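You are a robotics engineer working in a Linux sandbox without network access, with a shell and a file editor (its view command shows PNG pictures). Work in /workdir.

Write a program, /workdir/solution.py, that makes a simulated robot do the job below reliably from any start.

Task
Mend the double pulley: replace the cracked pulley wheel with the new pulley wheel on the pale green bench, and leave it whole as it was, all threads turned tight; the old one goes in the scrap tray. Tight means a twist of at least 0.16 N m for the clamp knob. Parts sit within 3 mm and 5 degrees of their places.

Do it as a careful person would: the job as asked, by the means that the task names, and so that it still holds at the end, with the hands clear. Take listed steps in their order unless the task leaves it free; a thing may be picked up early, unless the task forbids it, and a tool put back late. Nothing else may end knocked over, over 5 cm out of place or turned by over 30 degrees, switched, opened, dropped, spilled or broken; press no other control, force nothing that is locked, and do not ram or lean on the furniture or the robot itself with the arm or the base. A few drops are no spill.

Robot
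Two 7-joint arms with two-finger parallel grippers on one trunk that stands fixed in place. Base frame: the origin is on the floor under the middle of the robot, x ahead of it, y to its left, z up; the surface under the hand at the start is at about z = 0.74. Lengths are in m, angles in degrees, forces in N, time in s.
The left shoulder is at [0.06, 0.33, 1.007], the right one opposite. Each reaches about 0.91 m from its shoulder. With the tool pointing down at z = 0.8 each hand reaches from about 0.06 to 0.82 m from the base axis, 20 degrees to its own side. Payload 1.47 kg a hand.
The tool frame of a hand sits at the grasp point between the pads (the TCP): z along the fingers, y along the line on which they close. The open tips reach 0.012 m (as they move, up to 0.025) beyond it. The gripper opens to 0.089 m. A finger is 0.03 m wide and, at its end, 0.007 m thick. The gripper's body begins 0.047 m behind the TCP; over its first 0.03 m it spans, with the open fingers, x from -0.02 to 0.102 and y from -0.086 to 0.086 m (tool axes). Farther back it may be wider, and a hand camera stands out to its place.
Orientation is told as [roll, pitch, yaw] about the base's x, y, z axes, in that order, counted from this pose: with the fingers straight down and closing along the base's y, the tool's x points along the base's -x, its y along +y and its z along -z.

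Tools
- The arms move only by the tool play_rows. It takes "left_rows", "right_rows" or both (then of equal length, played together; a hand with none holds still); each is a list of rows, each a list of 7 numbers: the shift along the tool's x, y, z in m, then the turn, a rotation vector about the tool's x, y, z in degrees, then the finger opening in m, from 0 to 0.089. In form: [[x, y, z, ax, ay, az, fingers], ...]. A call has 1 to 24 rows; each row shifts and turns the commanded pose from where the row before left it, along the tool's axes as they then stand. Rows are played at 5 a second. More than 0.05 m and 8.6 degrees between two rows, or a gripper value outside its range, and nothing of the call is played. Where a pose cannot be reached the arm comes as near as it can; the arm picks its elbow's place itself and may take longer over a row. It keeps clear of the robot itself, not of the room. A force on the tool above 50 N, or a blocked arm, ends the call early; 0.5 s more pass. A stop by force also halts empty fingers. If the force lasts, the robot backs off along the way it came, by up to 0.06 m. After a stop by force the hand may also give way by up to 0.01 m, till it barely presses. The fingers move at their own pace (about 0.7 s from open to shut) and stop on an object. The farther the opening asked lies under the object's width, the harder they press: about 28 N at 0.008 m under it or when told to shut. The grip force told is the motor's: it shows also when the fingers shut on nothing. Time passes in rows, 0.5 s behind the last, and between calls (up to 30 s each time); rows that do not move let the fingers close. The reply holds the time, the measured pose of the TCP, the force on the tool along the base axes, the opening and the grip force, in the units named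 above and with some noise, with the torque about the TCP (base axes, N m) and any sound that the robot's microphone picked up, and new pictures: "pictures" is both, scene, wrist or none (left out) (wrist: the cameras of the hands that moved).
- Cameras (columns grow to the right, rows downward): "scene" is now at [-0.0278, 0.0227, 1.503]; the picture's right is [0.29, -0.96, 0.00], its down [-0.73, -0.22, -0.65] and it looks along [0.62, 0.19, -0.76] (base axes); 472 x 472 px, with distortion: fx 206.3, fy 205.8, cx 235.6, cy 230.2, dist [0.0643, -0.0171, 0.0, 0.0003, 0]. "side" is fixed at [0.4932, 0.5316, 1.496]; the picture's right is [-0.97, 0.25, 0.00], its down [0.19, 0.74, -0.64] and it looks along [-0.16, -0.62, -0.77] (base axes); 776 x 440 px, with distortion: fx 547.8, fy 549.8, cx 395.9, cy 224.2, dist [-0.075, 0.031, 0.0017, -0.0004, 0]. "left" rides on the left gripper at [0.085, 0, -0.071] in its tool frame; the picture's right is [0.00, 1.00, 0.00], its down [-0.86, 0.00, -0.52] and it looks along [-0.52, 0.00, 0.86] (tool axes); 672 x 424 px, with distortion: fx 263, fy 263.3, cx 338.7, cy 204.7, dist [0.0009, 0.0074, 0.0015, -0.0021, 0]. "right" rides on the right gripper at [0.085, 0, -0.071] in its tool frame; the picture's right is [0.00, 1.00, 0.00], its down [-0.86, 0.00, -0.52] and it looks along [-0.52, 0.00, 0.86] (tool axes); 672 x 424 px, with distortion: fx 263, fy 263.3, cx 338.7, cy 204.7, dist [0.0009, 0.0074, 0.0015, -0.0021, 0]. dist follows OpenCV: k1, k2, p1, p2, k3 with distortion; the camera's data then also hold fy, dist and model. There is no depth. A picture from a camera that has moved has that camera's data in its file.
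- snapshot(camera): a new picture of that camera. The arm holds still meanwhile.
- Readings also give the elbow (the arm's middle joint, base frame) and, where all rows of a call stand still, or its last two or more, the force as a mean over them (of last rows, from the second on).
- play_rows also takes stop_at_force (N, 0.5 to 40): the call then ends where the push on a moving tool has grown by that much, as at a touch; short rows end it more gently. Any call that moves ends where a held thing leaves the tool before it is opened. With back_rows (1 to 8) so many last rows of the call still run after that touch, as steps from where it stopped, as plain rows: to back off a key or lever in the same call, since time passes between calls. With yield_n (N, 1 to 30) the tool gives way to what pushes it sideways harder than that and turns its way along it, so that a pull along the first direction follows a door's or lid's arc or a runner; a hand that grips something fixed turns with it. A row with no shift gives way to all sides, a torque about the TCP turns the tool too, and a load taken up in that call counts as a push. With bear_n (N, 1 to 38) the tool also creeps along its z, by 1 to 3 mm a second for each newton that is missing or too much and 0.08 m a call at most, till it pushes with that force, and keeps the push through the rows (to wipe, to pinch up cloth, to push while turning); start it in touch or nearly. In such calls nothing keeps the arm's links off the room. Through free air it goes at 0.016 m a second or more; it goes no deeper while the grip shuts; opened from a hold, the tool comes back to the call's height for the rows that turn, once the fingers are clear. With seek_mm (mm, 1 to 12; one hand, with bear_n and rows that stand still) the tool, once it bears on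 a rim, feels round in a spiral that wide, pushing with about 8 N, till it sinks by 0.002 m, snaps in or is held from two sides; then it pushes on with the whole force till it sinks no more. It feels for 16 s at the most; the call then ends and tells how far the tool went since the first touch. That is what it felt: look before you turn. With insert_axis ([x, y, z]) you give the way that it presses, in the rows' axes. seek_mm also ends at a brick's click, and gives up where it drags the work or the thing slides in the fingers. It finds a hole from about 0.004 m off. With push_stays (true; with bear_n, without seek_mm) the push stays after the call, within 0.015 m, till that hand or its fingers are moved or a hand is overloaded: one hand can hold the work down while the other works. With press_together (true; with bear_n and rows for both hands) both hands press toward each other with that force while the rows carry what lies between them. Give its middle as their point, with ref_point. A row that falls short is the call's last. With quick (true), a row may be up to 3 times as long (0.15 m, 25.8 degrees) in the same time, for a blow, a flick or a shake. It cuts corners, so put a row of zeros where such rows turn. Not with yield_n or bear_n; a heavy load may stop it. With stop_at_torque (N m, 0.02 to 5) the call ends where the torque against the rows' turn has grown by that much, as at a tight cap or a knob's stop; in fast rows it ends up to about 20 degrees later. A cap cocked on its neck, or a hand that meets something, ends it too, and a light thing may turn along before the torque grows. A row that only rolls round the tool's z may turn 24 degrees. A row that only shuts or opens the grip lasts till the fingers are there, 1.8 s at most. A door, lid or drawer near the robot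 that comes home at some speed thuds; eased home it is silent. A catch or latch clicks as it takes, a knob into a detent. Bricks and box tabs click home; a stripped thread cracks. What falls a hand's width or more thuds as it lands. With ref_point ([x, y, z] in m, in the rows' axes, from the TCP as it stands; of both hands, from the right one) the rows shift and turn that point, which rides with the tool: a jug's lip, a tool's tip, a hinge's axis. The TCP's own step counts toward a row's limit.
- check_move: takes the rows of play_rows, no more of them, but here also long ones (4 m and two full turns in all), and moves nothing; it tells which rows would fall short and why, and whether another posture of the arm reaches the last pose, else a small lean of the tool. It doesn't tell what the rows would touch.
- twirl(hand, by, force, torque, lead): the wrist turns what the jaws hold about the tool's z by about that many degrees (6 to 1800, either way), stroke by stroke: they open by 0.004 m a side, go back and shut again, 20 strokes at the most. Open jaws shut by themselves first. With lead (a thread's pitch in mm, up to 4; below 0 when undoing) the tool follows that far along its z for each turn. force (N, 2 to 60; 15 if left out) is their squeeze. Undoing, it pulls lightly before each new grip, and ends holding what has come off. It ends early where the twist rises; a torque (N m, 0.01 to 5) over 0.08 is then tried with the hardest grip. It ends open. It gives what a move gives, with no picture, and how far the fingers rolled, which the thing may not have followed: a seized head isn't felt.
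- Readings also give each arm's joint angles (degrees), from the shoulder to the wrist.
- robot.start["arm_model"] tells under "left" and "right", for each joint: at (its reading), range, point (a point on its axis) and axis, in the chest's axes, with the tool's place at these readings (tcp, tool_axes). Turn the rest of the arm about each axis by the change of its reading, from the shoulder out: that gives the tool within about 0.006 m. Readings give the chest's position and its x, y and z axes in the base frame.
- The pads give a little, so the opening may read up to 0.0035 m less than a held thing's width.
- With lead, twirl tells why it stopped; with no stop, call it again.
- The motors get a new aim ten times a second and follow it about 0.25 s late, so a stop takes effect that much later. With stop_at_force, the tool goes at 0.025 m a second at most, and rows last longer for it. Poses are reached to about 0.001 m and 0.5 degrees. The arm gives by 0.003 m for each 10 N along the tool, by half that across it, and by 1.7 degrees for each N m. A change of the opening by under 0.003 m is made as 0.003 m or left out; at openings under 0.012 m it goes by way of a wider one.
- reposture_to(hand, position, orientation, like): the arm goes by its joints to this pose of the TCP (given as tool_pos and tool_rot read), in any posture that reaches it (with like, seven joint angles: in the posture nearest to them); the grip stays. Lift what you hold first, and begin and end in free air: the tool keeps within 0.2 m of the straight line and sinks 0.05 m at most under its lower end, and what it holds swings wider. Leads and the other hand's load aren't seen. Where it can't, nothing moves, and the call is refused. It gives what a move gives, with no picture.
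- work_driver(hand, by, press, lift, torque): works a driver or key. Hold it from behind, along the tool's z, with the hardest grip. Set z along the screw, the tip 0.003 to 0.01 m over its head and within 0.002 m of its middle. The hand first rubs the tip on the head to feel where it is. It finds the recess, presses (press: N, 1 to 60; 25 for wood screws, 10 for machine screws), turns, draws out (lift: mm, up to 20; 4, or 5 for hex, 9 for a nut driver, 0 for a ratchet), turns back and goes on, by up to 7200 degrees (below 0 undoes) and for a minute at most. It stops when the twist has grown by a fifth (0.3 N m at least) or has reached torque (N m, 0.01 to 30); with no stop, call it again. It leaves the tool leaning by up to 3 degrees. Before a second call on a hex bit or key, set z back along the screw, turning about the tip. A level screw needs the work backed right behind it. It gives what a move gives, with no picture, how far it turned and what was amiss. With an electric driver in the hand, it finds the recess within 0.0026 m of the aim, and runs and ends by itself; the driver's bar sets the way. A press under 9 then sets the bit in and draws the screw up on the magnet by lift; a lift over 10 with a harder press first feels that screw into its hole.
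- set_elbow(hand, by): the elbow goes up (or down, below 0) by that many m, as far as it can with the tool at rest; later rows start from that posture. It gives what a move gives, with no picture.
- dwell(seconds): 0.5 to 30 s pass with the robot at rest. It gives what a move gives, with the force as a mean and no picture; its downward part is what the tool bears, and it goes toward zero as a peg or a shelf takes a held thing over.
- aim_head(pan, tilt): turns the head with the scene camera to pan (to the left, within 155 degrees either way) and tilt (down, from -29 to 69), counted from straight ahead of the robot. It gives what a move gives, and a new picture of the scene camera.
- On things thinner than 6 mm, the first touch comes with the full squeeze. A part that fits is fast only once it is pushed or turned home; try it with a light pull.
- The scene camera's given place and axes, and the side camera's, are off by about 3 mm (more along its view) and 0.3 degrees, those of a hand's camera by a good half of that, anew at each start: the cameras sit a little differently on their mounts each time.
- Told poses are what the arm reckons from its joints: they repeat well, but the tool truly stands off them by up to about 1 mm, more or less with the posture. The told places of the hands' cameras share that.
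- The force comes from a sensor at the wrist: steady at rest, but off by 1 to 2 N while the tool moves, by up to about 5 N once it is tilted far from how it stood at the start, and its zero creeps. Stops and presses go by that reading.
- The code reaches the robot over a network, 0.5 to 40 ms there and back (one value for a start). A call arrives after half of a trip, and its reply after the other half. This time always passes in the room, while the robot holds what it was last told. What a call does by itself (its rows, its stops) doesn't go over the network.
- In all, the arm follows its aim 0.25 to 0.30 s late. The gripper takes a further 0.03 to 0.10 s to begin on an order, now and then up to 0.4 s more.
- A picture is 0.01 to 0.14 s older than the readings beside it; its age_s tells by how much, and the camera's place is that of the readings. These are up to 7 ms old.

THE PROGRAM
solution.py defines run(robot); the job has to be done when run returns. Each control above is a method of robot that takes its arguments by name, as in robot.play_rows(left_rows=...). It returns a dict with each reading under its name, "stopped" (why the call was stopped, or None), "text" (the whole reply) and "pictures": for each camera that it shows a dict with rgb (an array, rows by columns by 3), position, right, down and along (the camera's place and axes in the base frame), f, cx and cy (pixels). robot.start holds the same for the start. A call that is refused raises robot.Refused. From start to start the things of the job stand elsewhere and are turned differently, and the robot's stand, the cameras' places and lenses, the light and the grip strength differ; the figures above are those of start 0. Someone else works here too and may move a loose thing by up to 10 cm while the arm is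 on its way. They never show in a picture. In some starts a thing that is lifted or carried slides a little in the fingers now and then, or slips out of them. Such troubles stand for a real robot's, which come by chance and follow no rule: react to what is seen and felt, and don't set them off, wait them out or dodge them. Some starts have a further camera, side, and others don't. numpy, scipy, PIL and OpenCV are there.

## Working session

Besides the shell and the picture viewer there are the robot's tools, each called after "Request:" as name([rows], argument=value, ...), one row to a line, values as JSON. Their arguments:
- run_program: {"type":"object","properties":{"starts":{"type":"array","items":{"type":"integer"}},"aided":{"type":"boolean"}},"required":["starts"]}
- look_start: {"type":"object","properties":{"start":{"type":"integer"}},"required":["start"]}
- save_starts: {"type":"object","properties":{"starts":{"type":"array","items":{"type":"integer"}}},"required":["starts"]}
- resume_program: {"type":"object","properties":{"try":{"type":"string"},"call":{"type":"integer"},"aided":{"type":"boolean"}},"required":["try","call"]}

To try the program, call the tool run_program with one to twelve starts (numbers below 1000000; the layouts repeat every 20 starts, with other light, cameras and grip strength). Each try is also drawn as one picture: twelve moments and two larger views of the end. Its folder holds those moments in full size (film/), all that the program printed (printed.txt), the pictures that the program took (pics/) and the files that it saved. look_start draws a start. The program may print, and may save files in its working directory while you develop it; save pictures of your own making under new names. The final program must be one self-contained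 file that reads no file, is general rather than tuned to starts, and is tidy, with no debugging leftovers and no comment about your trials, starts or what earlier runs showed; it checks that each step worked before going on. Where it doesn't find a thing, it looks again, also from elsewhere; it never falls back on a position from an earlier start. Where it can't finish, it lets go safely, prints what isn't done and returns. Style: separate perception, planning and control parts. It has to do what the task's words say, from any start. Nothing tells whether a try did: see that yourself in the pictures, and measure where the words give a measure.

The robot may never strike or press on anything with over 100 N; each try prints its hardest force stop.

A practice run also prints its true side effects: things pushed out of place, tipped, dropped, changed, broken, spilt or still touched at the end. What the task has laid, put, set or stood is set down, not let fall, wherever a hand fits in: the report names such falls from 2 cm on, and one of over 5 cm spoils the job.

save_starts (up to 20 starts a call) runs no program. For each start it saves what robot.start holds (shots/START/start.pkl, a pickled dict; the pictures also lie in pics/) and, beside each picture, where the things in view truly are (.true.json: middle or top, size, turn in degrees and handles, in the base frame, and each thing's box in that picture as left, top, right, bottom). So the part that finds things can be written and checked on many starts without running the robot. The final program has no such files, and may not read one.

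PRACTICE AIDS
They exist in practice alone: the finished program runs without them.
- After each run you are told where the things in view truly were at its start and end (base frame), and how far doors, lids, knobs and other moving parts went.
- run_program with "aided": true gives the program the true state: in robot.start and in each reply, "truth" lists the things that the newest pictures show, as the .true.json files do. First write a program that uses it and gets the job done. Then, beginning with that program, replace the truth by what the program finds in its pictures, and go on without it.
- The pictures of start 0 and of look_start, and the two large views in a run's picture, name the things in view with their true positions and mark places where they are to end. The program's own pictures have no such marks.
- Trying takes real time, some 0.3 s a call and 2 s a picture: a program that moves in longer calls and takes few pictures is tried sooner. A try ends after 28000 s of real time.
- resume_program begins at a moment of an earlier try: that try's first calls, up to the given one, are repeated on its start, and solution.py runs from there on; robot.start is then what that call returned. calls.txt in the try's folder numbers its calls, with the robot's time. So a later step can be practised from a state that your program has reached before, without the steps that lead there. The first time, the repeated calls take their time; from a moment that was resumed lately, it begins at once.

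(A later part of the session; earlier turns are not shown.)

Request:
resume_program(try="032_start80", call=395, aided=true)

```text
start 80: the program ran to its end; ended at 2002 s after 551 calls; force stops 0; side effects: none; picture: runs/033_start80/film.png
truly, at the start (base frame, m): cover plate middle [0.47, 0.08, 0.802], turned -90.0 degrees; pulley wheel middle [0.47, 0.12, 0.779], turned -90.0 degrees; pulley wheel middle [0.312, 0.143, 0.749], turned -2.0 degrees; clamp knob middle [0.47, 0.12, 0.817], turned -90.0 degrees; clamp knob middle [0.47, 0.04, 0.817], turned -90.0 degrees; cracked pulley wheel middle [0.47, 0.04, 0.779], turned -90.0 degrees; scrap tray top [0.371, -0.108, 0.744], turned -93.0 degrees; scrap tray middle [0.371, -0.108, 0.755], turned -93.0 degrees; ribbed roller middle [0.43, -0.275, 0.768], turned -90.0 degrees; smooth roller middle [0.508, -0.275, 0.768], turned -90.0 degrees; leaflet middle [0.657, 0.036, 0.873], turned -94.0 degrees; ribbed roller middle [0.352, -0.275, 0.768], turned -90.0 degrees; knobbly roller middle [0.43, -0.345, 0.768], turned -90.0 degrees; ribbed roller middle [0.508, -0.345, 0.768], turned -90.0 degrees; knobbly roller middle [0.352, -0.345, 0.768], turned -90.0 degrees; knobbly roller middle [0.43, -0.415, 0.768], turned -90.0 degrees
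truly, at the end (base frame, m): cover plate middle [0.373, 0.044, 0.744], turned -90.0 degrees; pulley wheel middle [0.47, 0.12, 0.779], turned -90.0 degrees; brass spacer middle [0.47, 0.12, 0.793], turned -90.0 degrees; pulley wheel middle [0.217, 0.282, 0.749], turned -126.0 degrees; brass spacer middle [0.291, 0.001, 0.745], turned 141.0 degrees; clamp knob middle [0.501, -0.094, 0.75], turned 150.0 degrees; clamp knob middle [0.373, 0.218, 0.75], turned 90.0 degrees; cracked pulley wheel middle [0.47, 0.04, 0.779], turned -90.0 degrees; scrap tray top [0.371, -0.108, 0.744], turned -93.0 degrees; ribbed roller middle [0.352, -0.415, 0.768], turned -90.0 degrees; knobbly roller middle [0.352, -0.345, 0.768], turned -90.0 degrees; knobbly roller middle [0.43, -0.415, 0.768], turned -90.0 degrees; knobbly roller middle [0.43, -0.345, 0.768], turned -90.0 degrees; ribbed roller middle [0.352, -0.275, 0.768], turned -90.0 degrees; ribbed roller middle [0.43, -0.275, 0.768], turned -90.0 degrees; knobbly roller middle [0.508, -0.415, 0.768], turned -90.0 degrees
truly, parts that move: light switch rocker turns from -7 (shut) to 7 (open) degrees: 7 at the start, 7 to 7 on the way, 7 at the end; door lever turns from 0 (shut) to 40 (open) degrees: -0 at the start, -0 to -0 on the way, -0 at the end
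                                                                                                                                                                                                                                                                                                                                                                                                                                                                                                                                                                                                                                                                                                                                                                                                                                                                                                                                                                                                                                                                                                                                                                                                                                                                                                                                                                                                                                                                                                                                                                                                                                                                                                                                                                                                                                                                                                                                                                                                                                                                                                                                                                                                                                                                                                                                                                                                                                                                                                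                                                                                                  .
```

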